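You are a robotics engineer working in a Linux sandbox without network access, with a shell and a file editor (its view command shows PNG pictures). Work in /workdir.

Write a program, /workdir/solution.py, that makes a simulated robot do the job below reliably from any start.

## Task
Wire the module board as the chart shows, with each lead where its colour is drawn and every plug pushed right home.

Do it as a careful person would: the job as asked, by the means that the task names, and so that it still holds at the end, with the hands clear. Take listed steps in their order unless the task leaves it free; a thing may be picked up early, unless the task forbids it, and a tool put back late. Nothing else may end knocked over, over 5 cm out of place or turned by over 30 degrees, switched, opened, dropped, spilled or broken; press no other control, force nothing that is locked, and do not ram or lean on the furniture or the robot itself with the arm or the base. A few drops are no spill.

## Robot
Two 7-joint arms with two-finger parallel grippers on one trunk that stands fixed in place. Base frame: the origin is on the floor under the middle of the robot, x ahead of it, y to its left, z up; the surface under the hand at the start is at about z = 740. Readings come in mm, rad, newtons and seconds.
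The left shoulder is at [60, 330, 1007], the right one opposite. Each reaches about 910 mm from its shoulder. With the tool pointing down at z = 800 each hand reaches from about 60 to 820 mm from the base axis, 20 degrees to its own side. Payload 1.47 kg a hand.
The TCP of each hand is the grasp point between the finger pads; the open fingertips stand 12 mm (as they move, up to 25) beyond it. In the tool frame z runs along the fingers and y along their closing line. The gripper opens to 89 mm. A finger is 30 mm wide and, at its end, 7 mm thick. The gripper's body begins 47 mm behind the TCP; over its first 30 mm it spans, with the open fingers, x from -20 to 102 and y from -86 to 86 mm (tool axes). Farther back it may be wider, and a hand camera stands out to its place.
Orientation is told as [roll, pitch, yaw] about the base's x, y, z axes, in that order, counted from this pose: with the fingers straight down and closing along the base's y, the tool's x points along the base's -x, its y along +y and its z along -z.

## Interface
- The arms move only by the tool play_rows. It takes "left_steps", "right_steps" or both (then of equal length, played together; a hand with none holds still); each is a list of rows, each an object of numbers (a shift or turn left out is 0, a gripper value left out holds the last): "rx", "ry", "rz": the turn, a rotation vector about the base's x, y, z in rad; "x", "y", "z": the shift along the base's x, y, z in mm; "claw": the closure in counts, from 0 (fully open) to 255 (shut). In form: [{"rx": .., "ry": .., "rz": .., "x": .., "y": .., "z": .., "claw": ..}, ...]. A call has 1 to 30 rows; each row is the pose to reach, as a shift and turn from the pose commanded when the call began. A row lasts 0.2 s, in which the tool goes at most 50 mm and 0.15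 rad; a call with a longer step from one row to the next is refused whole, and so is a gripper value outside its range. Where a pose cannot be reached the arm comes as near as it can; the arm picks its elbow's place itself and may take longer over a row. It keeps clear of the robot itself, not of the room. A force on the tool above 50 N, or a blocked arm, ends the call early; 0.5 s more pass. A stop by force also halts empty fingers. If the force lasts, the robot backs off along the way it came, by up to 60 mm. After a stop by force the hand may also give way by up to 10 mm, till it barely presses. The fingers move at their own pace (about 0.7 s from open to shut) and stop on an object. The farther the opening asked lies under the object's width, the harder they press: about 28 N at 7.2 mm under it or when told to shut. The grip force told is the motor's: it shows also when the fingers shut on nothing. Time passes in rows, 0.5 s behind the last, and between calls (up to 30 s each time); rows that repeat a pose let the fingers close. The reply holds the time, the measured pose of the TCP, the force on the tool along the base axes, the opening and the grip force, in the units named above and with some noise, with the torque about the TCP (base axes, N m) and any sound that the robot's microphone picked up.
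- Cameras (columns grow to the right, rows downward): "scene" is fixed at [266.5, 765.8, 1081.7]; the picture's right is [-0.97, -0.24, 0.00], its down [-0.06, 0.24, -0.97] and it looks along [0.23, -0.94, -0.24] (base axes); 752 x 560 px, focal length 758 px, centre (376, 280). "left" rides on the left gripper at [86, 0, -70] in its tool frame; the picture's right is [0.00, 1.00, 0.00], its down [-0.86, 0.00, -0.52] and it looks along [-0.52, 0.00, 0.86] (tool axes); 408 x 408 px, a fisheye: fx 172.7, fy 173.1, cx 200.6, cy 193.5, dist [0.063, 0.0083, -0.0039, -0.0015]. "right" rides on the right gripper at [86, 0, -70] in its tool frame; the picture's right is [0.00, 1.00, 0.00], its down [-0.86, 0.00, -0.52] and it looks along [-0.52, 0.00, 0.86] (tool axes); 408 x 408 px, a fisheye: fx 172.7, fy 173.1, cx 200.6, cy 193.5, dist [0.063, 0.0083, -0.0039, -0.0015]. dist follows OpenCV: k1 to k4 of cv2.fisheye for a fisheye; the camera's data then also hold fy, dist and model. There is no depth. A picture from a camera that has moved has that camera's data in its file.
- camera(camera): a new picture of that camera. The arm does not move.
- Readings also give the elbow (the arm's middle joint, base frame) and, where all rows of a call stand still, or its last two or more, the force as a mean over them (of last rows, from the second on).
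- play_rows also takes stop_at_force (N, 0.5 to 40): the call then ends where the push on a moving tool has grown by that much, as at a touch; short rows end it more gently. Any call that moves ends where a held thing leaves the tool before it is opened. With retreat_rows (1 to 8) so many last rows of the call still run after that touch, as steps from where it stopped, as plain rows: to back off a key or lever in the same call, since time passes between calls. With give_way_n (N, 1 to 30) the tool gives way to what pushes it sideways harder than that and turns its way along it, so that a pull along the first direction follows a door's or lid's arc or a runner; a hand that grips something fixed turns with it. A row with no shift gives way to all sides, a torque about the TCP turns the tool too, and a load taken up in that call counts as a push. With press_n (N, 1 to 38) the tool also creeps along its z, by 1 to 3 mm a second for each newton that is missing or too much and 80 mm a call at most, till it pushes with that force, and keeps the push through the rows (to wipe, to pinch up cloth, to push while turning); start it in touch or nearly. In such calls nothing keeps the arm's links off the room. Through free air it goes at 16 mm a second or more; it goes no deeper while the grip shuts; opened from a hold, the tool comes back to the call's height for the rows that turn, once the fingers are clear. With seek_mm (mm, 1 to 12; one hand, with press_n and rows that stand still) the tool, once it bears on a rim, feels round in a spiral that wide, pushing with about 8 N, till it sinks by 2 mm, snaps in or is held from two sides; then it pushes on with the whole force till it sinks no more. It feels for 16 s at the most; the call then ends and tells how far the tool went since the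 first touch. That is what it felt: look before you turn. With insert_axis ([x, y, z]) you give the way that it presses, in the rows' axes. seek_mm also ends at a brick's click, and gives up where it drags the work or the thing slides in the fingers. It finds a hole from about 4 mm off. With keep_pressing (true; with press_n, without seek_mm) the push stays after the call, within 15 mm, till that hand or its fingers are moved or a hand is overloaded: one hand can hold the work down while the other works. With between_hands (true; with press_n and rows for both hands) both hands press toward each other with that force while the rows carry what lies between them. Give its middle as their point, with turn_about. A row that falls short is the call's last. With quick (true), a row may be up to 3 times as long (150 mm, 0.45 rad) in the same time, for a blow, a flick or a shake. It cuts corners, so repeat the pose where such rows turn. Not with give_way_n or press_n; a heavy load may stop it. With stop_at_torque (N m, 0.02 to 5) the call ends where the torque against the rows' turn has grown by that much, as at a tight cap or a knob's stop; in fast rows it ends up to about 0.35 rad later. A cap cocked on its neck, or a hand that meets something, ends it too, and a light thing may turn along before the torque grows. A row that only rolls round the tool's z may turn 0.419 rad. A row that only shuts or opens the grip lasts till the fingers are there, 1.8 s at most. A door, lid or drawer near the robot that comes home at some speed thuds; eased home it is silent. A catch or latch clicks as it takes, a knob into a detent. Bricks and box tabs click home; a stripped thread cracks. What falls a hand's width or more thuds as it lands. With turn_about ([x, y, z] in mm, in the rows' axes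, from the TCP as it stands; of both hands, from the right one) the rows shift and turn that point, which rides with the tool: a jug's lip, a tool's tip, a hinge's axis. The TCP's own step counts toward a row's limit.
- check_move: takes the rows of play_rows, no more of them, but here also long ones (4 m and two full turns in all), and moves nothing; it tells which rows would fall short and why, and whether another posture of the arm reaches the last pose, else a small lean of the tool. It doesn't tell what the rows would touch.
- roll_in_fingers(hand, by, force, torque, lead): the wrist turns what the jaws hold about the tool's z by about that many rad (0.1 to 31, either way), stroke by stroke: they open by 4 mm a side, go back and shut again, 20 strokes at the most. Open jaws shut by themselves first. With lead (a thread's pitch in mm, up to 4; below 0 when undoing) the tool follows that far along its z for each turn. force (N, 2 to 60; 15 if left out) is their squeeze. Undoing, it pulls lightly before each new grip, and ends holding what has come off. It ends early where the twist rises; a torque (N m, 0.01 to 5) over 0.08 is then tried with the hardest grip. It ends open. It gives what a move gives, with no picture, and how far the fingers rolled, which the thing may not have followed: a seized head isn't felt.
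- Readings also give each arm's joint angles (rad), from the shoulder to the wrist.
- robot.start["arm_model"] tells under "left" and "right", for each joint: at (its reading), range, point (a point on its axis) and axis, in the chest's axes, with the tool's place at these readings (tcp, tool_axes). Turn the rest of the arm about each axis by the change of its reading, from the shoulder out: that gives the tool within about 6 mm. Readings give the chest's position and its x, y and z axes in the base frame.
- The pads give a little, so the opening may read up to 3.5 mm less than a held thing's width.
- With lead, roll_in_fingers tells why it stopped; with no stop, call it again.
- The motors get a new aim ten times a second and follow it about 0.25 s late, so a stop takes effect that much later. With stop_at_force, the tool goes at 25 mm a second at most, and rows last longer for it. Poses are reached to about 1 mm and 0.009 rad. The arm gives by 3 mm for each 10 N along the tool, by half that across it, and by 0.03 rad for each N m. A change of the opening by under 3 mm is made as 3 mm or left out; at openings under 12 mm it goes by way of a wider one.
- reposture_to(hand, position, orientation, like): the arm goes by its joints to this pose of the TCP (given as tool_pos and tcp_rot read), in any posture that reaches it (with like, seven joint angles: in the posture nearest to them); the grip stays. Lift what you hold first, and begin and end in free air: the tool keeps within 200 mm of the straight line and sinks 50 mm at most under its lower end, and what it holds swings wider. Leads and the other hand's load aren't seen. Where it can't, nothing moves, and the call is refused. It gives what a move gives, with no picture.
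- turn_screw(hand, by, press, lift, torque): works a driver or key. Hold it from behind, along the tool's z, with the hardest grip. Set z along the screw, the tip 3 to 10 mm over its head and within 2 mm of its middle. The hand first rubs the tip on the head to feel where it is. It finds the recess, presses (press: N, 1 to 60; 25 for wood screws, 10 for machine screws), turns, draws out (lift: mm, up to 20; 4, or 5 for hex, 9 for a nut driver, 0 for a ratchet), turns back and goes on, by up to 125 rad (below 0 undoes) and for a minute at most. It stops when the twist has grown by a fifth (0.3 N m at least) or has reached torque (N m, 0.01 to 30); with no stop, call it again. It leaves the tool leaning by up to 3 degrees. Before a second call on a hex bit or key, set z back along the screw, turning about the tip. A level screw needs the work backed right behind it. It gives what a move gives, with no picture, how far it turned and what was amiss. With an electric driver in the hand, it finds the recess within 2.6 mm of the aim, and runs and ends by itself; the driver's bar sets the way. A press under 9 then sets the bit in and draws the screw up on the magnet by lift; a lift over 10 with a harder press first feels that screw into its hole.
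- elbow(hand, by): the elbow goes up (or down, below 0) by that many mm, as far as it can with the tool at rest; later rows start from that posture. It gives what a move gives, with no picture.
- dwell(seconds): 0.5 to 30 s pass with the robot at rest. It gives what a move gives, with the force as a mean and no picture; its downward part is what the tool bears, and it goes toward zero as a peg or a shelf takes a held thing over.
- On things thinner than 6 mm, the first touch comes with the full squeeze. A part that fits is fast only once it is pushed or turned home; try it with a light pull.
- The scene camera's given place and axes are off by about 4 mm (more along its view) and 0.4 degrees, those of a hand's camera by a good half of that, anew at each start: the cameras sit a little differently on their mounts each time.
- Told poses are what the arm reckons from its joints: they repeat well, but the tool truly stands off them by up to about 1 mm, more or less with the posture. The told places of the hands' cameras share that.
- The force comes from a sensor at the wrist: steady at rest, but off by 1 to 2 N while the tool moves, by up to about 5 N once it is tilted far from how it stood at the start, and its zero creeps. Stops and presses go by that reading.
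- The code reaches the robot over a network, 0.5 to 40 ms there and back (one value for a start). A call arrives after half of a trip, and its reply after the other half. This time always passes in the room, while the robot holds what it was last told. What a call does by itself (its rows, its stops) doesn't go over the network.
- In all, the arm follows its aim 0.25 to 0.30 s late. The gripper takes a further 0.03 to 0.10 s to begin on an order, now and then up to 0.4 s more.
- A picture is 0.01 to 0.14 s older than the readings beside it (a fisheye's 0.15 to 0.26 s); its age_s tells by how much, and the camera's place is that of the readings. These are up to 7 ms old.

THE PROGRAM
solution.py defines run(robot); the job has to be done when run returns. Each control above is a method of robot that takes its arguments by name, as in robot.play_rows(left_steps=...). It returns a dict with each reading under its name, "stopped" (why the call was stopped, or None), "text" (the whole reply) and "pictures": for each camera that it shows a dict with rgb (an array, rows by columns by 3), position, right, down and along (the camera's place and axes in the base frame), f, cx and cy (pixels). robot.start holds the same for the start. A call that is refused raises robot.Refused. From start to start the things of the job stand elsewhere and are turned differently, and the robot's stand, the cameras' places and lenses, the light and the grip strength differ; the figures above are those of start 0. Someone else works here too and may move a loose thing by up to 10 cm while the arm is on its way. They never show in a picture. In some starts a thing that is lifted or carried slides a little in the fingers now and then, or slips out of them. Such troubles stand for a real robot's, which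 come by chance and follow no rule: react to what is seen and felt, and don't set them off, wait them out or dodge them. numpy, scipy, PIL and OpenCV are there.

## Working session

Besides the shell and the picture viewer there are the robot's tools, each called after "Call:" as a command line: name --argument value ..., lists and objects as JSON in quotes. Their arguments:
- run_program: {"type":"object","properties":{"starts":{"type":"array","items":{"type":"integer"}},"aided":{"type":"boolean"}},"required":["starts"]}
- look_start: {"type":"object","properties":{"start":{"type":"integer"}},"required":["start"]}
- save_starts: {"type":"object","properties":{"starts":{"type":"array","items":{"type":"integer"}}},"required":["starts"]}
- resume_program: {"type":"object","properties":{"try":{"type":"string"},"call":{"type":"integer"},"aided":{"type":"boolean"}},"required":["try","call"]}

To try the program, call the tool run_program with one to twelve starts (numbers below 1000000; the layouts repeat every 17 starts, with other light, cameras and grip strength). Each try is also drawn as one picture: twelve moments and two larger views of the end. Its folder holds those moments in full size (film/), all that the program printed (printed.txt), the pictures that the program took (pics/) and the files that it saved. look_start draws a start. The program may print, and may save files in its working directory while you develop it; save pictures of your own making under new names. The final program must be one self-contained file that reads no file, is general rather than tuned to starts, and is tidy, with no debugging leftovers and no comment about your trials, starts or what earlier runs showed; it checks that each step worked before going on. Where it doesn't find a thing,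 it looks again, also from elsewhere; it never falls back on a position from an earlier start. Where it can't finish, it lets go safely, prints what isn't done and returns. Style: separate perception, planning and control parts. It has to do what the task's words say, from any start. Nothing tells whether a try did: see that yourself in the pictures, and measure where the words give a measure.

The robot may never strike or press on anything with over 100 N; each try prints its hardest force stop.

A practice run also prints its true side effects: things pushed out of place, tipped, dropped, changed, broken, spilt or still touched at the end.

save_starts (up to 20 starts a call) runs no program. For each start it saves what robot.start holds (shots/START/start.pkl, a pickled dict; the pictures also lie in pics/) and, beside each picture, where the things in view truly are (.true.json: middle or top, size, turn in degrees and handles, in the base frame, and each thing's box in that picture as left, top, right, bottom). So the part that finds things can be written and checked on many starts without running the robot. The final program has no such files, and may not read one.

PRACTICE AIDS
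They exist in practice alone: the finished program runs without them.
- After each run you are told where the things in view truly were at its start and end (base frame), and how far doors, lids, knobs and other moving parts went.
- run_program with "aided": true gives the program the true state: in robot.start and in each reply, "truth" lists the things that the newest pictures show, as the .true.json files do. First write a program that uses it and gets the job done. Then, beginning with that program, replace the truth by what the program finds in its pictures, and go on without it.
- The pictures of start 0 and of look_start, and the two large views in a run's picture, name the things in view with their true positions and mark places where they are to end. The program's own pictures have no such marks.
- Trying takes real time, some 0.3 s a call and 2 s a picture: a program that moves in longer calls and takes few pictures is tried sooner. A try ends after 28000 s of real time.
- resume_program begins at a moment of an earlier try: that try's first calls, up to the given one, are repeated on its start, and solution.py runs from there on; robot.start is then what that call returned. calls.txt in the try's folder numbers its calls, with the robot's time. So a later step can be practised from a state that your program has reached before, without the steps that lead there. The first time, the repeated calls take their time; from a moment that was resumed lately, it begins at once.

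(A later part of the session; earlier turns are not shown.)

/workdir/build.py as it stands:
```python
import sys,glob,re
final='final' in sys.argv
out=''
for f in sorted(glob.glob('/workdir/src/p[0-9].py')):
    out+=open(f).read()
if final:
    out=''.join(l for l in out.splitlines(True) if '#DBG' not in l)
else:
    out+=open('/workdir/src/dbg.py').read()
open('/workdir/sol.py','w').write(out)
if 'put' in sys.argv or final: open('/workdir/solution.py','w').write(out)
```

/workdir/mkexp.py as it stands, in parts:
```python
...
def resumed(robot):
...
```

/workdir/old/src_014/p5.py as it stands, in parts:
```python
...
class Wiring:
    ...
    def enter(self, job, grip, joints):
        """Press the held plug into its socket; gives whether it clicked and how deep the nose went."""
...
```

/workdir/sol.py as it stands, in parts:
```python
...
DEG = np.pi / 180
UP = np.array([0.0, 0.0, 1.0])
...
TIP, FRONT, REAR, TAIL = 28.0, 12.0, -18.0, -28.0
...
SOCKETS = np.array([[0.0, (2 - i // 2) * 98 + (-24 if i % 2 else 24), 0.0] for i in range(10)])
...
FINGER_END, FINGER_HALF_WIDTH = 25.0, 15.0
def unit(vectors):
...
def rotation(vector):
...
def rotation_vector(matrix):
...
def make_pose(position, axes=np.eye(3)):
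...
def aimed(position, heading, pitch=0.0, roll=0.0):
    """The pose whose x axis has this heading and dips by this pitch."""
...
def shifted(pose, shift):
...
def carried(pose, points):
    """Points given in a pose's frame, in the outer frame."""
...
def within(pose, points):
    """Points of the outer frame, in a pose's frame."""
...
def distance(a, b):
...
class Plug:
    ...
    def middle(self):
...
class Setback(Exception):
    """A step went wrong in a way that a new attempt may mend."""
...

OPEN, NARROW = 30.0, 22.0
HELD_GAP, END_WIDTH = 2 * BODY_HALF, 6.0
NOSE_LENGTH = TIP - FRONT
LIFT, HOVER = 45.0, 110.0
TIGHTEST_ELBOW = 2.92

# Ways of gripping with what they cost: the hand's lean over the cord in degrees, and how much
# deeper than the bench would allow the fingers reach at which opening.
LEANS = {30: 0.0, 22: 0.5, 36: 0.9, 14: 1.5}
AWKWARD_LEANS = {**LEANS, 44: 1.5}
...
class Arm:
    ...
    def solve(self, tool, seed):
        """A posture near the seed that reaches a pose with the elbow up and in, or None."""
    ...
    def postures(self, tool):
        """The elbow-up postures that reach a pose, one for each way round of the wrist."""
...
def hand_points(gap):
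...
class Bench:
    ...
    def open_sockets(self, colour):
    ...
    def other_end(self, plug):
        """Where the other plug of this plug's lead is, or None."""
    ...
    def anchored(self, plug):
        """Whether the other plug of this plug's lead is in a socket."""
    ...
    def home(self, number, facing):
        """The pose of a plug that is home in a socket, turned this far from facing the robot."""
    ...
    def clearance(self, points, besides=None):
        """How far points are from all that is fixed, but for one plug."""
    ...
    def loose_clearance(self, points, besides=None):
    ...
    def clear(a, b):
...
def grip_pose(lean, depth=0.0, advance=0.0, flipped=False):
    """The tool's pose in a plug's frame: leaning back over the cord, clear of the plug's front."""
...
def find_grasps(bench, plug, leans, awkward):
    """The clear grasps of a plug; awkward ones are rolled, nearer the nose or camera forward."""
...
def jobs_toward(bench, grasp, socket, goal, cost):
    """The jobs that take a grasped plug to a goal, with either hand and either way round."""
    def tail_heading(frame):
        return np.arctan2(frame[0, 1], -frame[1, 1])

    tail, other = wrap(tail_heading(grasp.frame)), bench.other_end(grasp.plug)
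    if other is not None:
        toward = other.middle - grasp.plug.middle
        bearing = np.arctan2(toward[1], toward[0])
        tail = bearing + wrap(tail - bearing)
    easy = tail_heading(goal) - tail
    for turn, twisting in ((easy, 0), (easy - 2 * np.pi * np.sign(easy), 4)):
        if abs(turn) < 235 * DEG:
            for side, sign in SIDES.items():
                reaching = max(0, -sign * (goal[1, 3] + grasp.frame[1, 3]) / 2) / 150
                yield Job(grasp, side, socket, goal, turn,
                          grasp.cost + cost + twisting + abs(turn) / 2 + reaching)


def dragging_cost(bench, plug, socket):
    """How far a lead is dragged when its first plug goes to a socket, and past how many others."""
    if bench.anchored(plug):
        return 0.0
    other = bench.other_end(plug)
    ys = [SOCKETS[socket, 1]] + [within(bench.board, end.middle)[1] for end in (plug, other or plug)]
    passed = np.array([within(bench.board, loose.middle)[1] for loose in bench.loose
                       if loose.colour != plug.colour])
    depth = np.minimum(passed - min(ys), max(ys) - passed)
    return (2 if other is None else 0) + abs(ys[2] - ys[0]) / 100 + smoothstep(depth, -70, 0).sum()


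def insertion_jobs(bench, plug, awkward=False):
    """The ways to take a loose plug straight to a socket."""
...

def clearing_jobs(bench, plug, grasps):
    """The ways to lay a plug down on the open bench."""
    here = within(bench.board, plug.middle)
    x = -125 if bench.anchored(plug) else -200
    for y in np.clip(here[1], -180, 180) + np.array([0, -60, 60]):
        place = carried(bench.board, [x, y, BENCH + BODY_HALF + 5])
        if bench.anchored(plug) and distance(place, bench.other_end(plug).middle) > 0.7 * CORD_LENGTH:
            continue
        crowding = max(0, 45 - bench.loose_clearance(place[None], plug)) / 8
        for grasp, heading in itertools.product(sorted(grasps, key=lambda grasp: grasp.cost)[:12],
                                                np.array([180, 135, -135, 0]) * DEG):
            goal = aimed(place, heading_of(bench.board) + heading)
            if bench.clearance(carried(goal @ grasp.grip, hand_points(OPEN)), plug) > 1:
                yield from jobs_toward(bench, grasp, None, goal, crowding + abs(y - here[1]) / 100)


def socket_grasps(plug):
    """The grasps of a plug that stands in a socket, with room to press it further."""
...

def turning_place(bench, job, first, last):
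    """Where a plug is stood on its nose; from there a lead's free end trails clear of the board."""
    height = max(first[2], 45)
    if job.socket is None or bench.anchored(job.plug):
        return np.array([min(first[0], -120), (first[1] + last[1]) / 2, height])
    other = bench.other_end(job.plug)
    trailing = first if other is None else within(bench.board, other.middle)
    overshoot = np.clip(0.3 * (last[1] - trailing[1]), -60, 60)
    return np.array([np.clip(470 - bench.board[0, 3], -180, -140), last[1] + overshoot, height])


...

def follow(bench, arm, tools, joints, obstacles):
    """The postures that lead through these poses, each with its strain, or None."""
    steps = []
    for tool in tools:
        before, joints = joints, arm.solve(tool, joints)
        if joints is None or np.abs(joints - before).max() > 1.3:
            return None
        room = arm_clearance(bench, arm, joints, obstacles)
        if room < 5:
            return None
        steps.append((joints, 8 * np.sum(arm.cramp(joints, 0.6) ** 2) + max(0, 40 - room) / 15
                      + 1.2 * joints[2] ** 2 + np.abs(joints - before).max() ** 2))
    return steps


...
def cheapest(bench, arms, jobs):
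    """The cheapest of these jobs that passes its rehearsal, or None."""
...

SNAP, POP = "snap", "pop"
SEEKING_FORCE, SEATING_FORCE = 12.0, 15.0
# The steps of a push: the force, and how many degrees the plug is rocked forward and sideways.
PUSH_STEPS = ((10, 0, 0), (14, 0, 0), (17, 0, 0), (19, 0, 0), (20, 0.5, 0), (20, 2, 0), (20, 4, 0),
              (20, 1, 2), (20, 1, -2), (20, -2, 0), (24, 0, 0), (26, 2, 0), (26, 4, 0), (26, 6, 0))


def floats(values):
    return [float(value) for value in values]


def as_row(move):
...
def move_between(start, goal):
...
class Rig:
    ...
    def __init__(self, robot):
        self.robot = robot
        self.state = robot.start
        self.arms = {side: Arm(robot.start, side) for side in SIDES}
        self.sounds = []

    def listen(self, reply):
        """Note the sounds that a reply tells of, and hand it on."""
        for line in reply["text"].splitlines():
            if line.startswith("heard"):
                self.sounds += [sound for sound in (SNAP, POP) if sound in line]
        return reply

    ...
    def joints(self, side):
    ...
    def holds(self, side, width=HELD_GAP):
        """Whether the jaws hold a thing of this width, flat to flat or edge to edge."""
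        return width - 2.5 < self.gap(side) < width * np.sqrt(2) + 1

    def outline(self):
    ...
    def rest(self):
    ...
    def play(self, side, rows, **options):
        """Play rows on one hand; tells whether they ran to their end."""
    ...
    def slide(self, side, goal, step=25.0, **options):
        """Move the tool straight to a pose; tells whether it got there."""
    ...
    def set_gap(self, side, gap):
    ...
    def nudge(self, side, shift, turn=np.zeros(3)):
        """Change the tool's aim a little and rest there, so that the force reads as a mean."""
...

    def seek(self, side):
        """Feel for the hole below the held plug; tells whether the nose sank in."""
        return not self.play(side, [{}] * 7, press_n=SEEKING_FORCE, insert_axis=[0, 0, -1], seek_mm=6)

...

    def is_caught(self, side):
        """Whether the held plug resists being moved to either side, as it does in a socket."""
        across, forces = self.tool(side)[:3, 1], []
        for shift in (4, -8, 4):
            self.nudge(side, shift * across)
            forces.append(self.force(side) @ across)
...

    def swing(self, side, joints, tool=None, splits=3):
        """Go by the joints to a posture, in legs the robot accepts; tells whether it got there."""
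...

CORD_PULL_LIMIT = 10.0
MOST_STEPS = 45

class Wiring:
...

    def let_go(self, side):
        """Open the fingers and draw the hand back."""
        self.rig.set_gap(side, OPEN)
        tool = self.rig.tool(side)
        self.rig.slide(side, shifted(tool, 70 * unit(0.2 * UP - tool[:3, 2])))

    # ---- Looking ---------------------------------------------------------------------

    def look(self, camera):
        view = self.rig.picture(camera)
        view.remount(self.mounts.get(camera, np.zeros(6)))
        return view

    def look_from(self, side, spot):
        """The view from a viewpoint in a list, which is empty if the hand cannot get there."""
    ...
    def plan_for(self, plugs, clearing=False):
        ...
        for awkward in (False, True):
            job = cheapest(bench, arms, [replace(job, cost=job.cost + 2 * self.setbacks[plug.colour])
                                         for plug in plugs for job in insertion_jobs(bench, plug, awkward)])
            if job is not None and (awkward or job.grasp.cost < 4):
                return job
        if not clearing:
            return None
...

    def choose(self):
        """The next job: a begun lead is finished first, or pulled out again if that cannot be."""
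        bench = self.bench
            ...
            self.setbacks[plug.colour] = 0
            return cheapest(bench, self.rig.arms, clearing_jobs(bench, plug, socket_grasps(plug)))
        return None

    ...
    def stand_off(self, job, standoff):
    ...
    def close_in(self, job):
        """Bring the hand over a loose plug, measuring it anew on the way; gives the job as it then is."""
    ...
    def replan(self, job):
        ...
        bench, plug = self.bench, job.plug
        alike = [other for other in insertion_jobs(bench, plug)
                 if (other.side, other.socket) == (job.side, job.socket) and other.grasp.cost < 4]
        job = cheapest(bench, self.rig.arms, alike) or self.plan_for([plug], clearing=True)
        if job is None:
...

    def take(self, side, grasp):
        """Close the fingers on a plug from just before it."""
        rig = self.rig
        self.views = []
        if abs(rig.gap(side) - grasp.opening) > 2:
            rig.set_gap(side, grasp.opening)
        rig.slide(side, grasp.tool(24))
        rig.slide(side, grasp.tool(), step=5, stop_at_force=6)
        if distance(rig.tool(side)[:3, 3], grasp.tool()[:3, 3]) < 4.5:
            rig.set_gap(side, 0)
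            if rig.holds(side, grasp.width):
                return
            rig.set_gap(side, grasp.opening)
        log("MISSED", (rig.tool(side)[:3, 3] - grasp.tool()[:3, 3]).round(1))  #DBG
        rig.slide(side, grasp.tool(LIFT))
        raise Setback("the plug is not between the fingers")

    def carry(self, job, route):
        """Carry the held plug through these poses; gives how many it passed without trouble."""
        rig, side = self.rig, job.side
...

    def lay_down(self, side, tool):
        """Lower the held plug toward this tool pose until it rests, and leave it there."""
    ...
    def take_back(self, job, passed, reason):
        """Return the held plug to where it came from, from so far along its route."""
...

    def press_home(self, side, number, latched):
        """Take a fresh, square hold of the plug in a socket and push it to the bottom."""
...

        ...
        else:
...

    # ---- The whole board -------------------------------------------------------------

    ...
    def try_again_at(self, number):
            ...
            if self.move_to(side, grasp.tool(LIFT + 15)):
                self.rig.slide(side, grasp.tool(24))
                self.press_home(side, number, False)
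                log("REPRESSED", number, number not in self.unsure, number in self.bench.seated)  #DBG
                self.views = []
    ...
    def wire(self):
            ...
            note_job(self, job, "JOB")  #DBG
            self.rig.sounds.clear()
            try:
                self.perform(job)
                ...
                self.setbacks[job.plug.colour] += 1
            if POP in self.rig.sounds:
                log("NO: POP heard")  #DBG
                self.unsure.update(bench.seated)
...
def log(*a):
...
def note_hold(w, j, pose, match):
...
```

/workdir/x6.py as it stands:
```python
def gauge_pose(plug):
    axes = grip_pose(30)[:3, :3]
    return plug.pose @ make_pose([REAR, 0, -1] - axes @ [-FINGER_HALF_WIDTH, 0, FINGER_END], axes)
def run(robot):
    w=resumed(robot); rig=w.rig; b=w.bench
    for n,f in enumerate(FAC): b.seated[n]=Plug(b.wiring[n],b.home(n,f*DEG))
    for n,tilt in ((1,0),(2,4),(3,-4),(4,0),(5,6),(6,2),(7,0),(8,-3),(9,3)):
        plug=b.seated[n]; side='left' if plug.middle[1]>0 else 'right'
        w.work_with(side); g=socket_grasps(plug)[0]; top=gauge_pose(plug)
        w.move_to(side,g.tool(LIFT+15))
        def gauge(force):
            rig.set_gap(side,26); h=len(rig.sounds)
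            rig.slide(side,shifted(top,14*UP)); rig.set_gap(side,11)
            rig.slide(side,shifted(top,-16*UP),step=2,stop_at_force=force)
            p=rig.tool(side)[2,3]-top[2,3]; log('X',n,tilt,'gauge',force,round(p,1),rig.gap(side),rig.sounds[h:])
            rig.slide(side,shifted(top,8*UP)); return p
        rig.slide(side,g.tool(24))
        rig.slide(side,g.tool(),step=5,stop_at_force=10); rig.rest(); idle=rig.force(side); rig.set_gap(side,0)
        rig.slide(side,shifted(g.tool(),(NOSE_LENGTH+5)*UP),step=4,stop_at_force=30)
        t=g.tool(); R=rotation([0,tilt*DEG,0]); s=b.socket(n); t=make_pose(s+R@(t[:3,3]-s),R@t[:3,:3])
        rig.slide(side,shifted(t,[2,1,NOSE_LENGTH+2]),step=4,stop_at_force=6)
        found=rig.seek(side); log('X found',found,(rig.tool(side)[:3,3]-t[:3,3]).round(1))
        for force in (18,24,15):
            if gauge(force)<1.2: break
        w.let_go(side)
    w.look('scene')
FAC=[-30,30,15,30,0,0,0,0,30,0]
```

```bash
cd /workdir && ./lg.sh runs/023_start1 880 1075 "swing\|PIC\|rows2 \|rows1 " | sed -e "s/{'stop_at_force': /{/" -e "s/{'press_n.*6}/seek/" | cut -c1-190 | head -70
```

```text
 t=882.5 l rows5 [634. 217.2 811.1] F [-0.5 -0.2 0.4] g30.0 {10} 
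 t=886.4 l rows6 [634.2 216.5 832.2] F [-0.4 0. 0.] g2.0 {30} 
 t=899.7 l rows7 [637.6 228.8 802.7] F [-1.49 -0.64 6.97] g1.6 seek went [-2.2, 12.1, -0.1]
X found False [0.8 12.6 -9.6]
 t=906.8 l rows13 [639.6 217.4 816.] F [-0.5 0.4 0.4] g10.4 {18} 
X 2 4 gauge 18 -15.6 10.4 []
 t=910.2 l rows3 [587.4 204.1 882.7] F [-0.2 0.4 -0.3] g29.6 
 t=914.0 l rows5 [634.9 163.4 811.4] F [-2.4 -0.4 1.4] g29.2 {10} 
 t=918.3 l rows6 [636.5 163.5 832.1] F [-0.5 0. -0.1] g14.0 {30} heard: pop
 t=930.5 l rows7 [631.4 165. 815.5] F [-0.96 -0.27 7.53] g14.0 seek went [-4.3, 0.9, -9.8]|STOP sank
X found True [-2.2 1.4 5.7]
 t=937.0 l rows16 [643.9 167.6 835.3] F [-1.7 0.7 2.3] g12.0 {18} STOP force
X 3 -4 gauge 18 3.7 12.0 []
 t=944.3 l rows15 [642.5 167. 834.2] F [-0.1 0.2 0.3] g20.8 {24} STOP force
X 3 -4 gauge 24 2.6 20.8 []
 t=951.7 l rows17 [642. 166.9 835.7] F [-0.2 0.3 1.7] g12.4 {15} STOP force
X 3 -4 gauge 15 4.1 12.4 []
 t=955.5 l rows3 [593.4 139.6 883.7] F [-0.2 0.2 0.2] g29.6 
 t=960.5 l rows5 [631.7 123.3 811.6] F [-3.2 1.3 3.1] g29.6 {10} 
 t=964.4 l rows6 [633.5 122.8 832.3] F [-0.3 1.2 -0.3] g14.0 {30} heard: pop
 t=969.1 l rows7 [631.5 124.7 814.8] F [-2.5 0.95 6.96] g14.0 seek went [-3.0, 0.5, -11.5]|STOP sank
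X found True [-1.8 1.5 3.7]
 t=975.6 l rows15 [641.2 123.9 835.3] F [0.2 1. 0.7] g14.0 {18} STOP force
X 4 0 gauge 18 3.7 14.0 []
 t=983.5 l rows17 [643. 122.1 837.3] F [-1.2 2.2 3.7] g11.6 {24} STOP force
X 4 0 gauge 24 5.7 11.6 []
 t=990.4 l rows16 [640. 123.8 838.2] F [-0.2 1.3 2.6] g8.4 {15} STOP force
X 4 0 gauge 15 6.6 8.4 []
 t=993.6 l rows3 [583.8 122.4 882.] F [0.3 1. 0.2] g30.0 
 t=998.6 l rows5 [632.9 75.6 811.4] F [-1.4 0.4 2.4] g30.0 {10} 
 t=1002.6 l rows6 [629.7 69.7 825.4] F [-4.1 -3. 10.9] g2.8 {30} STOP the force on the tool passed its limit at 50 N (the readings are from after the stop)
 t=1004.0 l rows4 [630.6 68.6 827.9] F [-2. -0.8 1.7] g2.8 {6} STOP force
 t=1012.1 l rows7 [617.4 66.9 804.5] F [-2.78 -0.38 8.41] g2.8 seek went [-13.8, -1.6, -22.9]|STOP sank
X found True [-19.5 -8.3 -8.4]
 t=1019.8 l rows15 [639.8 74.9 831.8] F [-1.7 0.4 2.6] g10.8 {18} STOP force
X 5 6 gauge 18 0.2 10.8 []
 t=1023.6 l rows3 [584.1 75.1 884.] F [0.1 0. 0.2] g29.6 
 t=1028.7 l rows5 [632.1 24.4 810.8] F [-0.4 0.8 1.6] g29.6 {10} 
 t=1033.0 l rows5 [630.4 22.1 829.7] F [-0.9 -0.9 0.7] g14.0 {30} heard: pop
 t=1040.8 l rows7 [633.8 26.8 818.] F [-1.29 0.21 7.22] g14.0 seek went [-4.1, -0.4, -11.6]|STOP sank
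X found True [-0.4 1.6 6.3]
 t=1047.4 l rows16 [639.9 25. 837.5] F [-1. 2.1 3.4] g9.2 {18} STOP force
X 6 2 gauge 18 5.9 9.2 []
 t=1056.5 l rows15 [641.3 24.5 837.2] F [-1.5 1.5 3.5] g11.2 {24} STOP force
X 6 2 gauge 24 5.6 11.2 []
 t=1064.5 l rows15 [639.2 25.7 837.2] F [-0.1 0.3 2.1] g11.2 {15} STOP force
X 6 2 gauge 15 5.6 11.2 []
 t=1067.7 l rows3 [585.4 26.2 883.8] F [0.2 -0.1 0.6] g29.6 
```

```bash
cd /workdir && (./lg.sh runs/023_start1 845 887 "PIC"; ./lg.sh runs/023_start1 996 1003 "PIC") | sed -e "s/{'stop_at_force': /{/" -e "s/{'press_n.*6}/seek/" | cut -c1-150; grep -E "t=(998.6|99[9]|100[0-2])" runs/023_start1/log.txt | sed 's/.* q /q /' | cut -c1-200; ls runs/023_start1/film
```

```text
 t=846.2 l rows5 [637. 261.7 811.8] F [-0.9 -0.8 0.9] g30.0 {10} 
 t=849.2 l rows2 [636.3 263.4 812.9] F [-2.32 1.06 2.37] g14.0 
 t=850.7 l rows5 [636.1 261.8 830.] F [-3.1 2.8 0.3] g14.4 {30} heard: pop
 t=851.5 l rows1 [637.7 262.2 830.] F [-5.5 2.9 1.3] g14.4 {6} 
 t=854.6 l rows7 [636.6 261.4 820.6] F [-3.46 1.41 6.36] g14.0 seek went [-1.2, -1.0, -8.8]|STOP sank
X found True [0.2 -0.2 9.5]
 t=855.7 l rows2 [636.5 261.3 820.6] F [-0.4 -0.02 0.08] g26.0 
 t=856.7 l rows2 [639.3 262.2 840.3] F [-1.3 -2.9 -6.8] g26.4 
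 t=858.0 l rows2 [641. 264.1 843.3] F [-0.8 -2.72 -3.15] g11.6 
 t=861.2 l rows14 [645.4 266.3 835.7] F [-1.5 -0.7 2.8] g11.2 {18} STOP force
X 1 0 gauge 18 4.1 11.2 []
 t=862.0 l rows1 [641.9 264.6 838.3] F [-0.3 -0.7 -0.3] g11.2 
 t=863.1 l rows2 [642.3 264.6 838.5] F [-0.67 -0.02 -0.43] g26.0 
 t=863.9 l rows1 [640.5 264.5 844.3] F [-0.6 -1.2 -3.3] g26.0 
 t=865.0 l rows2 [641. 263.8 844.8] F [-0.62 -2.25 -0.52] g11.6 
 t=868.6 l rows15 [644.7 265.8 835.8] F [-2.5 -0.3 3.7] g11.6 {24} STOP force
X 1 0 gauge 24 4.2 11.6 []
 t=869.4 l rows1 [641.5 264.6 838.4] F [-0.3 -0.7 -0.1] g11.2 
 t=870.5 l rows2 [642.1 264. 838.2] F [-0.57 -0.21 -0.24] g26.0 
 t=871.3 l rows1 [641.4 264.8 844.] F [-1.2 -1.1 -3.3] g26.4 
 t=872.4 l rows2 [641.8 264.6 845.2] F [-1. -2.27 -0.64] g9.2 
 t=875.4 l rows15 [644.4 266. 836.1] F [-1.2 -0.4 2.4] g8.8 {15} STOP force
X 1 0 gauge 15 4.5 8.8 []
 t=876.1 l rows1 [641.8 265. 838.7] F [0.1 -0.1 0.2] g8.8 
 t=877.3 l rows2 [641.6 265. 838.6] F [-0.41 -0.22 -0.06] g29.6 
 t=878.6 l rows3 [594.8 237.2 883.3] F [-0.1 0.1 -0.7] g30.0 heard: pop
 t=880.0 l swing [582.4 202.5 837.5] F [0.5 1.1 -0.1] g29.6 dq0.01 
 t=880.9 l rows2 [613.8 209.7 821.8] F [-0.1 -0.4 0.1] g30.0 
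 t=882.5 l rows5 [634. 217.2 811.1] F [-0.5 -0.2 0.4] g30.0 {10} 
 t=884.6 l rows2 [633.9 216.9 811.4] F [-0.5 -0.23 0.4] g2.0 
 t=886.4 l rows6 [634.2 216.5 832.2] F [-0.4 0. 0.] g2.0 {30} 
 t=997.1 l rows2 [611.7 73.7 822.8] F [-0.1 0.2 0.5] g30.0 
 t=998.6 l rows5 [632.9 75.6 811.4] F [-1.4 0.4 2.4] g30.0 {10} 
 t=1001.0 l rows2 [630.9 76.6 811.5] F [-2.86 1.79 3.57] g14.4 
 t=1002.6 l rows6 [629.7 69.7 825.4] F [-4.1 -3. 10.9] g2.8 {30} STOP the force on the tool passed its limit at 50 N (the readings are from after the 
q [ 0.44  0.53  0.07  2.03 -2.27  0.6   2.6 ] {'stop_at_force': 10} el [ 233.  245. 1233.] 
q [ 0.44  0.53  0.07  2.04 -2.27  0.61  2.6 ]  el [ 232.  245. 1234.] 
q [ 0.44  0.5   0.08  2.04 -2.25  0.59  2.57] {'stop_at_force': 30} el [ 226.  247. 1240.] stopped in row 6 (left hand): the force on the tool passed its limit at 50 N (the readings are from after the
00_833s.png
01_877s.png
02_877s.png
03_931s.png
04_980s.png
05_1031s.png
06_1031s.png
07_1091s.png
08_1150s.png
09_1207s.png
10_1207s.png
11_1207s.png
```

```bash
cd /workdir && cat > x3.py <<'EOF'
def run(robot):
    w=resumed(robot); rig=w.rig; side='left'; b=w.bench; arm=rig.arms[side]
    A,B,depth,F=CASE
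    grip=grip_pose(30,depth); s=np.sign(SOCKETS[B,1]-SOCKETS[A,1]); yA=SOCKETS[A,1]; yB=SOCKETS[B,1]
    def P(x,y,z,roll=0,facing=F):
        R=b.board[:3,:3]@rotation([s*roll*DEG,0,0])@b.board[:3,:3].T@b.home(B,facing*DEG)[:3,:3]
        return make_pose(carried(b.board,[x,y,z]),R)
    def go(p,pic=True):
        tool=p@grip; j=arm.solve(tool,rig.joints(side))
        if j is None: j=min(arm.postures(tool),key=lambda q:np.abs(q-rig.joints(side)).max(),default=None)
        if j is None: log('X no IK',within(b.board,p[:3,3]).round()); return
        rig.swing(side,j,tool)
        if pic: w.look('scene'),w.look(side)
    go(P(-90,yB+20*s,90),False)
    go(P(-20,yB+30*s,150))
    go(P(90,yB+30*s,160))
    go(P(70,yB+10*s,80))
    go(P(0,yB,46))
CASE=(2,0,0,-30)
EOF
python3 mkexp.py runs/019_start1 x3.py
```

```text
(no output)
```

Call:
resume_program --try "019_start1" --call 577

```text
start 1: the program ran to its end; ended at 779 s after 18 calls; force stops 0; side effects: wt red lead a is still touched; wt red lead is still touched; picture: runs/024_start1/film.png
truly, at the start (base frame, mm): red lead middle [400.0, 339.0, 743.0]; red plug middle [503.0, 342.0, 747.0], turned -101.0 degrees; red plug middle [494.0, 297.0, 747.0], turned -101.0 degrees; yellow lead middle [456.0, 50.0, 743.0]; yellow plug middle [557.0, 31.0, 747.0], turned -110.0 degrees; yellow plug middle [540.0, -11.0, 747.0], turned -114.0 degrees; green lead middle [407.0, -72.0, 743.0]; green plug middle [509.0, -66.0, 747.0], turned -100.0 degrees; green plug middle [501.0, -112.0, 747.0], turned -100.0 degrees; black lead middle [443.0, 190.0, 743.0]; black plug middle [540.0, 225.0, 747.0], turned -83.0 degrees; black plug middle [545.0, 179.0, 747.0], turned -84.0 degrees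; blue lead middle [426.0, 148.0, 745.0]; blue plug middle [531.0, 131.0, 747.0], turned -106.0 degrees; blue plug middle [509.0, 98.0, 747.0], turned -108.0 degrees
truly, at the end (base frame, mm): red lead middle [640.0, 286.0, 820.0]; red plug middle [652.0, 319.0, 819.0], turned 149.0 degrees; red plug middle [652.0, 222.0, 788.0], turned 106.0 degrees; yellow lead middle [663.0, 202.0, 872.0]; yellow plug middle [652.0, 272.0, 788.0], turned -148.0 degrees; yellow plug middle [652.0, 124.0, 788.0], turned 91.0 degrees; green lead middle [683.0, 1.0, 853.0]; green plug middle [652.0, 75.0, 788.0], turned 123.0 degrees; green plug middle [652.0, -72.0, 788.0], turned 121.0 degrees; black lead middle [673.0, -78.0, 875.0]; black plug middle [652.0, -22.0, 788.0], turned 91.0 degrees; black plug middle [652.0, -120.0, 788.0], turned 1.0 degrees; blue lead middle [688.0, 102.0, 868.0]; blue plug middle [652.0, 26.0, 788.0], turned 91.0 degrees; blue plug middle [652.0, 174.0, 788.0], turned 121.0 degrees; output drum middle [637.0, 615.0, 748.0], turned -90.0 degrees
```

```bash
cd /workdir && grep "^X\|CRASH\|refused" runs/024_start1/log.txt; Y=30,330 python3 t13.py 4 024_start1 019_start1
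```

```text
(no output)
```

View /workdir/v/m.png

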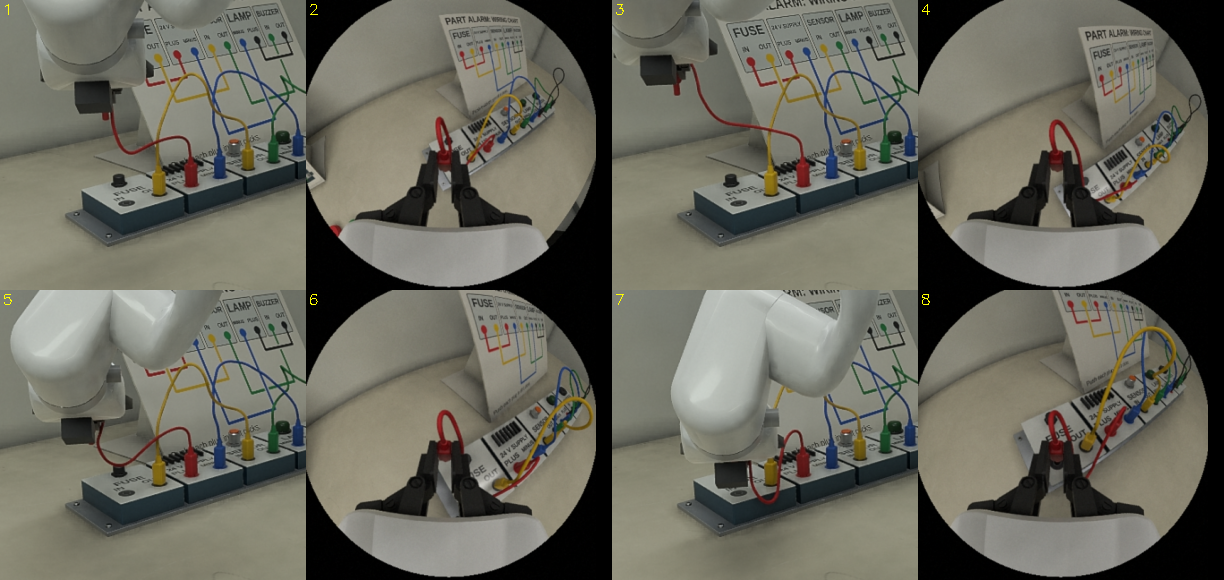

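```bash
cd /workdir && python3 - <<'EOF'
import re
def sub(path, old, new, count=1):
    s=open(path).read()
    assert s.count(old)>=1, (path, old[:60])
    open(path,'w').write(s.replace(old,new,count))
def between(path, a, b, new):
    s=open(path).read(); i=s.index(a); j=s.index(b,i) if b else len(s)
    open(path,'w').write(s[:i]+new+s[j:])
P3,P4,P5='src/p3.py','src/p4.py','src/p5.py'
sub(P3,'OPEN, NARROW = 30.0, 22.0\n','OPEN, NARROW, ASTRIDE = 30.0, 22.0, 11.0\n')
sub(P3,'LIFT, HOVER = 45.0, 110.0\n','LIFT, HOVER = 45.0, 110.0\n# Over the sockets: where a lead held by one plug dangles free, and where it just touches the bench.\nDANGLING, TOUCHING = 270.0, 220.0\n')
sub(P3,'''    for turn, twisting in ((easy, 0), (easy - 2 * np.pi * np.sign(easy), 4)):
''','''    for turn, twisting in ((easy, 0), (easy - 2 * np.pi * np.sign(easy), 4 * bench.anchored(grasp.plug))):
''')
between(P3,'def dragging_cost','def clearing_jobs','''def insertion_jobs(bench, plug, grasps, sockets):
    """The ways to take a plug to one of these sockets."""
    for grasp, socket, facing in itertools.product(grasps, sockets, (0, 15, -15, 30, -30)):
        goal = bench.home(socket, facing * DEG)
        hand = carried(goal @ grasp.grip, hand_points(OPEN))
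        room = min(bench.clearance(hand + 9 * UP, plug) - 1, bench.loose_clearance(hand, plug) + 3)
        if room >= 2.5:
            cost = (max(0, 8 - room) / 2 + abs(facing * DEG) + 2 * (bench.other_end(plug) is None)
                    + abs(goal[1, 3] - plug.middle[1]) / 200)
            yield from jobs_toward(bench, grasp, socket, goal, cost)


''')
between(P3,'def turning_place','def follow(','''def gauge_pose(plug):
    """The tool's pose with the fingertips astride a standing plug's boot, on its rear shoulder."""
    axes = grip_pose(30)[:3, :3]
    return plug.pose @ make_pose([REAR, 0, -1] - axes @ [-FINGER_HALF_WIDTH, 0, FINGER_END], axes)


def sweep_poses(bench, start, goal, places, sense=0.0):
    """Poses at these places in the board's frame that turn evenly from start to goal, in this sense."""
    turn = rotation_vector(goal[:3, :3] @ start[:3, :3].T)
    if abs(sense) > np.pi / 2 and turn[2] * sense < 0:
        turn -= 2 * np.pi * unit(turn)
    return [make_pose(carried(bench.board, place), rotation(turn * k / len(places)) @ start[:3, :3])
            for k, place in enumerate(places, 1)]


def dangling_poses(bench, job, first, last):
    """A lead's first plug is carried so high that the other one dangles, and lands clear of the board."""
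    mate = next(n for n, colour in enumerate(bench.wiring) if colour == job.plug.colour and n != job.socket)
    x, y = max(-260, 385 - bench.board[0, 3]), last[1] + 40 * np.sign(SOCKETS[mate, 1] - last[1])
    over = [np.clip(first[0], x, -150), first[1], DANGLING]
    slanted = job.goal @ aimed([0, 0, 0], 0, -60 * DEG)
    rising = [*np.linspace(first, over, 4)[1:], *np.linspace(over, [x, y, DANGLING], 3)[1:]]
    landing = np.linspace([x, y, TOUCHING], last, 4)
    return (sweep_poses(bench, job.grasp.frame, slanted, rising, job.turn)
            + sweep_poses(bench, slanted, slanted, landing[:1])
            + sweep_poses(bench, slanted, job.goal, landing[1:]))


def carry_poses(bench, job):
    """The plug's poses from just lifted to just over its goal; it is turned away from the board."""
    start, goal = job.grasp.frame, job.goal
    lifted = shifted(start, LIFT * (UP if job.plug in bench.seated.values() else job.grasp.way_out))
    first, last = within(bench.board, [lifted[:3, 3], goal[:3, 3]])
    before, over = np.array([-55, last[1], 62]), shifted(goal, (NOSE_LENGTH + 16) * UP)
    if job.socket is not None and not bench.anchored(job.plug):
        return [lifted, *dangling_poses(bench, job, first, before), over]
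    turned = np.array([min(first[0], -120), (first[1] + last[1]) / 2, max(first[2], 45)])
    shares = np.linspace(0, 1.5, max(4, int(abs(job.turn) / 0.7) + 2))[1:, None].clip(0, 1)
    poses = [lifted, *sweep_poses(bench, start, goal, first + shares * (turned - first), job.turn)]
    if job.socket is None:
        return [*poses, shifted(goal, 25 * UP)]
    return [*poses, *sweep_poses(bench, goal, goal, [before]), over]


''')

between(P4,'SNAP, POP =','def floats','''SEEKING_FORCE, SEATING_FORCE = 12.0, 15.0
# The steps of a push or pull: the force, and how many degrees the plug is rocked ahead and aside.
LOAD_STEPS = ((10, 0, 0), (14, 0, 0), (17, 0, 0), (19, 0, 0), (20, 0.5, 0), (20, 2, 0), (20, 4, 0),
              (20, -2, 0), (20, 1, 2), (20, 1, -2), (24, 0, 0), (26, 2, 0), (26, 4, 0), (26, -3, 0))


''')
sub(P4,'        self.sounds = []\n','        self.snapped = self.popped = False\n')
sub(P4,'''        """Note the sounds that a reply tells of, and hand it on."""
        for line in reply["text"].splitlines():
            if line.startswith("heard"):
                self.sounds += [sound for sound in (SNAP, POP) if sound in line]
''','''        """Note whether a reply tells of a plug snapping in or popping out, and hand it on."""
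        heard = " ".join(line for line in reply["text"].splitlines() if line.startswith("heard"))
        self.snapped |= "snap" in heard
        self.popped |= "pop" in heard
''')
sub(P4,'''        """Whether the jaws hold a thing of this width, flat to flat or edge to edge."""
        return width - 2.5 < self.gap(side) < width * np.sqrt(2) + 1
''','''        """Whether the jaws hold a part of a plug that is at least this wide."""
        return width - 2.5 < self.gap(side) < HELD_GAP * np.sqrt(2) + 1
''')
between(P4,'    def seek(self','    def is_caught','''    def seek(self, side, radius=6):
        """Feel for the hole below the held plug; tells whether the nose sank in."""
        self.snapped = False
        return not self.play(side, [{}] * 7, press_n=SEEKING_FORCE, insert_axis=[0, 0, -1], seek_mm=radius)

    def sweep(self, side, radius=9.0):
        """Draw the held plug's nose lightly round the spot below it, which brushes cords aside."""
        start = self.tool(side)
        self.nudge(side, [radius, 0, 0])
        self.play(side, [as_row([radius * (np.cos(angle) - 1), radius * np.sin(angle), 0])
                         for angle in np.linspace(-1, 3 * np.pi, 28).clip(0)], press_n=4, insert_axis=[0, 0, -1])
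        self.nudge(side, 4 * UP)
        self.slide(side, shifted(start, (self.tool(side) - start)[2, 3] * UP), step=4)

    def work(self, side, mouth, idle_force, way, done, lean=0.0):
        """Push (way 1) or pull (way -1) the held plug in its socket; tells whether done() came true.

        A plug passes the latch only when it stands straight, so the hand is kept from bending under
        the load, yields to side forces, and rocks a plug that sticks. It eases off at the end.
        """
        start, aim = self.tool(side), np.zeros(6)
        forward = unit(np.cross(UP, start[:3, 2]))
        for wanted, ahead, aside in LOAD_STEPS:
            tool, force = self.tool(side), self.force(side) - idle_force
            if done() or np.hypot(*force[:2]) > 20 or not self.holds(side):
                break
            rocked = rotation((way * (lean + ahead) * forward + aside * np.cross(forward, UP)) * DEG)
            turn = rotation_vector(rocked @ start[:3, :3] @ tool[:3, :3].T)
            shift = (np.r_[np.clip(0.25 * force[:2], -1.5, 1.5), np.clip((force[2] - way * wanted) / 1.4, -4, 4)]
                     + np.cross(turn, tool[:3, 3] - mouth))
            if not self.nudge(side, shift, turn):
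                return False
            aim += np.r_[shift, turn]
        succeeded = done()
        self.play(side, [as_row(share * (move_between(start, self.tool(side)) - aim))
                         for share in (0.3, 0.6, 0.9, 0.9, 0.9)])
        return succeeded

    def push(self, side, mouth, idle_force, lean=0.0):
        """Push the held plug into the socket at this mouth; tells whether it snapped in."""
        return self.work(side, mouth, idle_force, 1, lambda: self.snapped, lean)

    def pull(self, side, mouth, idle_force, rise):
        """Draw the held plug so far up out of the socket at this mouth; tells whether it came."""
        start, popped = self.tool(side), self.popped
        came = self.work(side, mouth, idle_force, -1,
                         lambda: (self.tool(side) - start)[2, 3] > min(rise, 6))
        left = rise - (self.tool(side) - start)[2, 3]
        if came and left > 1:
            came = self.slide(side, shifted(self.tool(side), left * UP), step=5, stop_at_force=10)
        self.snapped, self.popped = False, popped
        return came and self.holds(side)

    def tamp(self, side, gauge):
        """Press on a standing plug's shoulder; gives how far above the gauge pose the hand stopped."""
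        self.set_gap(side, self.gap(side) + 6 if self.holds(side) else NARROW)
        self.slide(side, shifted(gauge, 9 * UP), stop_at_force=6)
        self.set_gap(side, ASTRIDE)
        self.slide(side, shifted(gauge, -16 * UP), step=2, stop_at_force=SEATING_FORCE)
        proud = (self.tool(side) - gauge)[2, 3]
        self.nudge(side, 4 * UP)
        return proud

''')

between(P5,'    def let_go(self','    # ---- Looking','''    def let_go(self, side):
        """Open the fingers and draw the hand back, by another way if a cord holds it."""
        rig, start = self.rig, self.rig.tool(side)
        back, across = -start[:3, 2], start[:3, 1]
        for gap, way in ((OPEN, back + 0.2 * UP), (ASTRIDE, back - 0.3 * UP), (NARROW, back + across),
                         (NARROW, back - across), (OPEN, back + 2 * UP)):
            rig.set_gap(side, gap)
            rig.slide(side, shifted(start, 90 * unit(way)), stop_at_force=SNAG_LIMIT)
            if not rig.state["stopped"]:
                break
            log("NO: SNAG", (rig.tool(side)[:3, 3] - start[:3, 3]).round())  #DBG
            rig.slide(side, shifted(start, 25 * back), stop_at_force=SNAG_LIMIT)

''')
sub(P5,'CORD_PULL_LIMIT = 10.0\n','CORD_PULL_LIMIT, SNAG_LIMIT = 10.0, 3.5\nSEATING_TOLERANCE = 1.3\n')
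sub(P5,'''            job = cheapest(bench, arms, [replace(job, cost=job.cost + 2 * self.setbacks[plug.colour])
                                         for plug in plugs for job in insertion_jobs(bench, plug, awkward)])
''','''            job = cheapest(bench, arms, [
                replace(job, cost=job.cost + 2 * self.setbacks[plug.colour]) for plug in plugs
                for job in insertion_jobs(bench, plug, find_grasps(bench, plug, AWKWARD_LEANS if awkward else LEANS, awkward),
                                          bench.open_sockets(plug.colour))])
''')
sub(P5,'''        """The next job: a begun lead is finished first, or pulled out again if that cannot be."""''',
'''        """The next job: a begun lead is finished first, or laid anew if that cannot be."""''')
sub(P5,'''            return cheapest(bench, self.rig.arms, clearing_jobs(bench, plug, socket_grasps(plug)))
''','''            sockets = [number for number, colour in enumerate(bench.wiring) if colour == plug.colour]
            return cheapest(bench, self.rig.arms, insertion_jobs(bench, plug, socket_grasps(plug), sockets))
''')
sub(P5,'''        alike = [other for other in insertion_jobs(bench, plug)
                 if (other.side, other.socket) == (job.side, job.socket) and other.grasp.cost < 4]
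''','''        sockets = [] if job.socket is None else [job.socket]
        alike = [other for other in insertion_jobs(bench, plug, find_grasps(bench, plug, LEANS, False), sockets)
                 if other.side == job.side and other.grasp.cost < 4]
''')
between(P5,'    def take(self','    def carry(self','''    def take(self, side, grasp):
        """Close the fingers on a plug from just before it; gives the force on the empty hand."""
        rig = self.rig
        self.views = []
        if abs(rig.gap(side) - grasp.opening) > 2:
            rig.set_gap(side, grasp.opening)
        rig.slide(side, grasp.tool(24))
        rig.slide(side, grasp.tool(), step=5, stop_at_force=6)
        idle_force = rig.force(side)
        if distance(rig.tool(side)[:3, 3], grasp.tool()[:3, 3]) < 4.5:
            rig.set_gap(side, 0)
            if rig.holds(side, grasp.width):
                return idle_force
            rig.set_gap(side, grasp.opening)
        log("MISSED", (rig.tool(side)[:3, 3] - grasp.tool()[:3, 3]).round(1), rig.gap(side))  #DBG
        rig.slide(side, grasp.tool(LIFT), stop_at_force=SNAG_LIMIT)
        raise Setback("the plug is not between the fingers")

''')
between(P5,'    def press_home(self','    # ---- The whole board','''    def enter(self, side, home, sweeping):
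        """Bring the held plug's nose into the socket below it; tells whether that worked."""
        rig = self.rig
        for radius in (6, 9):
            rig.slide(side, shifted(home, (NOSE_LENGTH + 1.5) * UP), step=4, stop_at_force=6)
            if sweeping and rig.holds(side):
                rig.sweep(side)
            if not rig.holds(side):
                return False
            if rig.seek(side, radius) and (rig.snapped or rig.is_caught(side)):
                return True
            log("NO: not found")  #DBG
            rig.slide(side, shifted(rig.tool(side), 12 * UP), step=5, stop_at_force=15)
            sweeping = True
        return False

    def shake_out(self, side, number, home, attempt):
        """Lead the held plug up, away from its other end and back, so that its cord falls anew."""
        board, plug = self.bench.board, self.bench.seated[number]
        other = self.bench.other_end(plug) or plug
        away, behind = np.sign(within(board, plug.middle)[1] - within(board, other.middle)[1]), (-1) ** attempt
        for offset in ((0, 10 * away, 50), (0, 60 * away, 110), (25 * behind, 25 * away, 55), (0, 0, 30)):
            self.rig.slide(side, shifted(home, board[:3, :3] @ offset), stop_at_force=SNAG_LIMIT)

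    def press_home(self, side, number, latched):
        """See that the plug in a socket is right home, and let go of it.

        A plug that has not latched is gripped afresh and pushed again. One that still stands proud
        has a cord under it, and is taken out while the socket is cleared.
        """
        rig, bench = self.rig, self.bench
        grasp, mouth = socket_grasps(bench.seated[number])[0], bench.socket(number)
        self.unsure.add(number)
        for attempt in range(7):
            if latched:
                proud = rig.tamp(side, gauge_pose(bench.seated[number]))
                log("  TAMPED", round(proud, 1), rig.gap(side))  #DBG
                if abs(proud) < SEATING_TOLERANCE:
                    self.unsure.remove(number)
                    break
            if attempt == 6:
                break
            rig.set_gap(side, grasp.opening)
            rig.slide(side, grasp.tool(), step=5, stop_at_force=10)
            rig.rest()
            idle_force = rig.force(side)
            rig.set_gap(side, 0)
            if not rig.holds(side):
                log("NO PLUG in", number, rig.gap(side))  #DBG
                del bench.seated[number]
                break
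            if not latched and attempt % 3 < 2:
                rig.pull(side, mouth, idle_force, 2.5)
            elif rig.pull(side, mouth, idle_force, NOSE_LENGTH + 6):
                self.look("scene"), self.look(side)  #DBG
                self.shake_out(side, number, grasp.tool(), attempt)
                if not self.enter(side, grasp.tool(), True):
                    del bench.seated[number]
                    rig.slide(side, shifted(grasp.tool(), 30 * UP - 90 * bench.board[:3, 0]))
                    self.lay_down(side, shifted(rig.tool(side), -60 * UP))
                    return
            else:
                log("NO: stuck")  #DBG
                latched = True
                continue
            latched = rig.push(side, mouth, idle_force)
            log("  PUSHED", latched)  #DBG
        self.let_go(side)

    def plug_in(self, job):
        """Take the held plug from just over its socket right home."""
        rig, bench, side, home = self.rig, self.bench, job.side, job.route[-1][0]
        self.look(side), note_hold(self, job, rig.tool(side) @ np.linalg.inv(job.grasp.grip), 0)  #DBG
        rig.rest()
        idle_force = rig.force(side)
        if not self.enter(side, home, False):
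            rig.slide(side, job.route[-2][0], step=6)
            self.take_back(job, len(job.route) - 2, "the plug did not find its socket")
        latched = rig.push(side, bench.socket(job.socket), idle_force, lean=1.5)
        log("PRESSED", latched, True, (rig.tool(side)[:3, 3] - home[:3, 3]).round(1))  #DBG
        bench.loose = [plug for plug in bench.loose if plug is not job.plug]
        bench.seated[job.socket] = Plug(job.plug.colour, job.goal)
        self.press_home(side, job.socket, latched)
        if job.socket not in bench.seated:
            raise Setback("the plug did not stay in its socket")

    def perform(self, job):
        """Take a plug and bring it to the job's goal."""
        rig, bench = self.rig, self.bench
        standing = [number for number, plug in bench.seated.items() if plug is job.plug]
        if not standing:
            job = self.close_in(job)
        self.stand_off(job, LIFT)
        bench.failed_grasps.append(job.grasp.tool())
        idle_force = self.take(job.side, job.grasp)
        for number in standing:
            self.unsure.add(number)
            if rig.pull(job.side, bench.socket(number), idle_force, NOSE_LENGTH + 6):
                del bench.seated[number]
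        if (job.plug in bench.seated.values()
                or not rig.slide(job.side, job.route[1][0], step=8, stop_at_force=12)):
            self.let_go(job.side)
            raise Setback("the plug did not come up with the hand")
        self.focus = 0.6 * within(bench.board, job.goal[:3, 3])[1]
        route = job.route[2:-1]
        passed = self.carry(job, route)
        if passed < len(route):
            self.take_back(job, passed + 1, "the cord or the arm is held back")
        if job.socket is None:
            self.setbacks[job.plug.colour] += 1
            self.lay_down(job.side, job.route[-1][0])
        else:
            self.plug_in(job)
            self.setbacks[job.plug.colour] = 0
        bench.failed_grasps.clear()

''')
sub(P5,'''                self.rig.slide(side, grasp.tool(24))
                self.press_home(side, number, False)
''','''                self.press_home(side, number, True)
''')
sub(P5,'            self.rig.sounds.clear()\n','')
sub(P5,'''            if POP in self.rig.sounds:
''','''            if self.rig.popped:
                self.rig.popped = False
''')
sub('src/dbg.py','> 1150','> 1500')
EOF
python3 build.py put && cat t10.py && python3 -m pyflakes sol.py 2>/dev/null | head
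```

```text
# t10.py run pics seated(comma list of socket numbers) colour : plan offline
from lib1 import *
import time
d=sys.argv[1]; board,mounts,whites,rig,view=load(d)
S._LOG.append(sys.stdout)
w=S.Wiring(rig.robot); w.mounts=mounts; w.whites=whites; w.rig=rig
W=('red','yellow','red','blue','yellow','green','blue','black','green','black')
b=w.bench=S.Bench(board,W)
for n in [int(x) for x in sys.argv[3].split(',') if x]: b.seated[n]=S.Plug(W[n],b.home(n,0))
w.views=[view(n) for n in sys.argv[2].split(',')]
for c in S.COLOURS:
    if b.open_sockets(c): b.loose+=S.find_plugs(c,w.sights(w.views,c),board,len(b.open_sockets(c)))
S.note_plugs('S',b,b.loose)
t=time.time(); P=[p for p in b.loose if len(sys.argv)<5 or p.colour==sys.argv[4]]
for p in P[:2]: print(p.colour,[(round(g.cost,1),g.opening,g.grip[0,3].round()) for g in S.end_grasps(b,p)])
j=w.plan_for(P,True); print('%.1fs'%(time.time()-t))
if j: S.note_job(w,j,'JOB'); print(np.array([q for _,q in j.route]).round(1))
```

```bash
cd /workdir && python3 t10.py runs/019_start2 13,14 "" | tail -16; python3 t10.py runs/019_start4 13,14 "" | grep -E "JOB|s$";  python3 t10.py runs/019_start1 13,14 "" | grep -E "JOB|s$"; python3 t10.py runs/019_start5 13,14 "" | grep -E "JOB|s$"
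```

```text
red [(5.0, 13, np.float64(28.0)), (4.0, 17, np.float64(28.0)), (5.5, 13, np.float64(28.0)), (4.5, 17, np.float64(28.0)), (5.0, 13, np.float64(-34.0)), (4.0, 17, np.float64(-34.0)), (5.5, 13, np.float64(-34.0)), (4.5, 17, np.float64(-34.0))]
0.9s
JOB t=70 blue [-122.   33.  -29.] h31 p-0 l lean30 d0 a-1 r0 o30 -> 3 f0  turn149 c3.0
[[ 0.7  0.3 -0.   2.3 -1.   0.6 -1. ]
 [ 0.7  0.2 -0.   2.3 -0.9  0.6 -1.1]
 [ 0.7  0.1  0.   2.2 -0.6  1.  -0.9]
 [ 0.7  0.1  0.   1.9 -0.4  1.3 -0.6]
 [ 0.7  0.1  0.   1.7 -0.2  1.5 -0.3]
 [ 0.7 -0.1 -0.   1.8 -0.1  1.5  0.2]
 [ 0.7 -0.2 -0.   2.  -0.   1.4  0.7]
 [ 0.7 -0.2 -0.1  2.1 -0.   1.3  0.7]
 [ 0.7 -0.3 -0.   2.4 -0.3  0.8  0.9]
 [ 0.5 -0.2 -0.   2.5 -1.2  0.3  1.6]
 [ 0.5  0.1  0.1  2.5 -2.3  0.6  2.7]
 [ 0.4  0.3  0.1  2.3 -2.4  0.6  2.7]
 [ 0.3  0.4  0.2  2.3 -2.4  0.7  2.7]]
1.0s
JOB t=71 red [-190.  220.  -29.] h162 p32 l lean30 d5 a-2 r0 o30 -> 0 f-15  turn3 c0.9
0.8s
JOB t=75 green [-144. -167.  -29.] h-11 p-0 r lean30 d0 a-1 r0 o30 -> 8 f-0  turn-169 c2.7
0.9s
JOB t=71 blue [-147.  -22.  -22.] h176 p21 r lean30 d5 a-2 r0 o30 -> 6 f-0  turn4 c0.9
```

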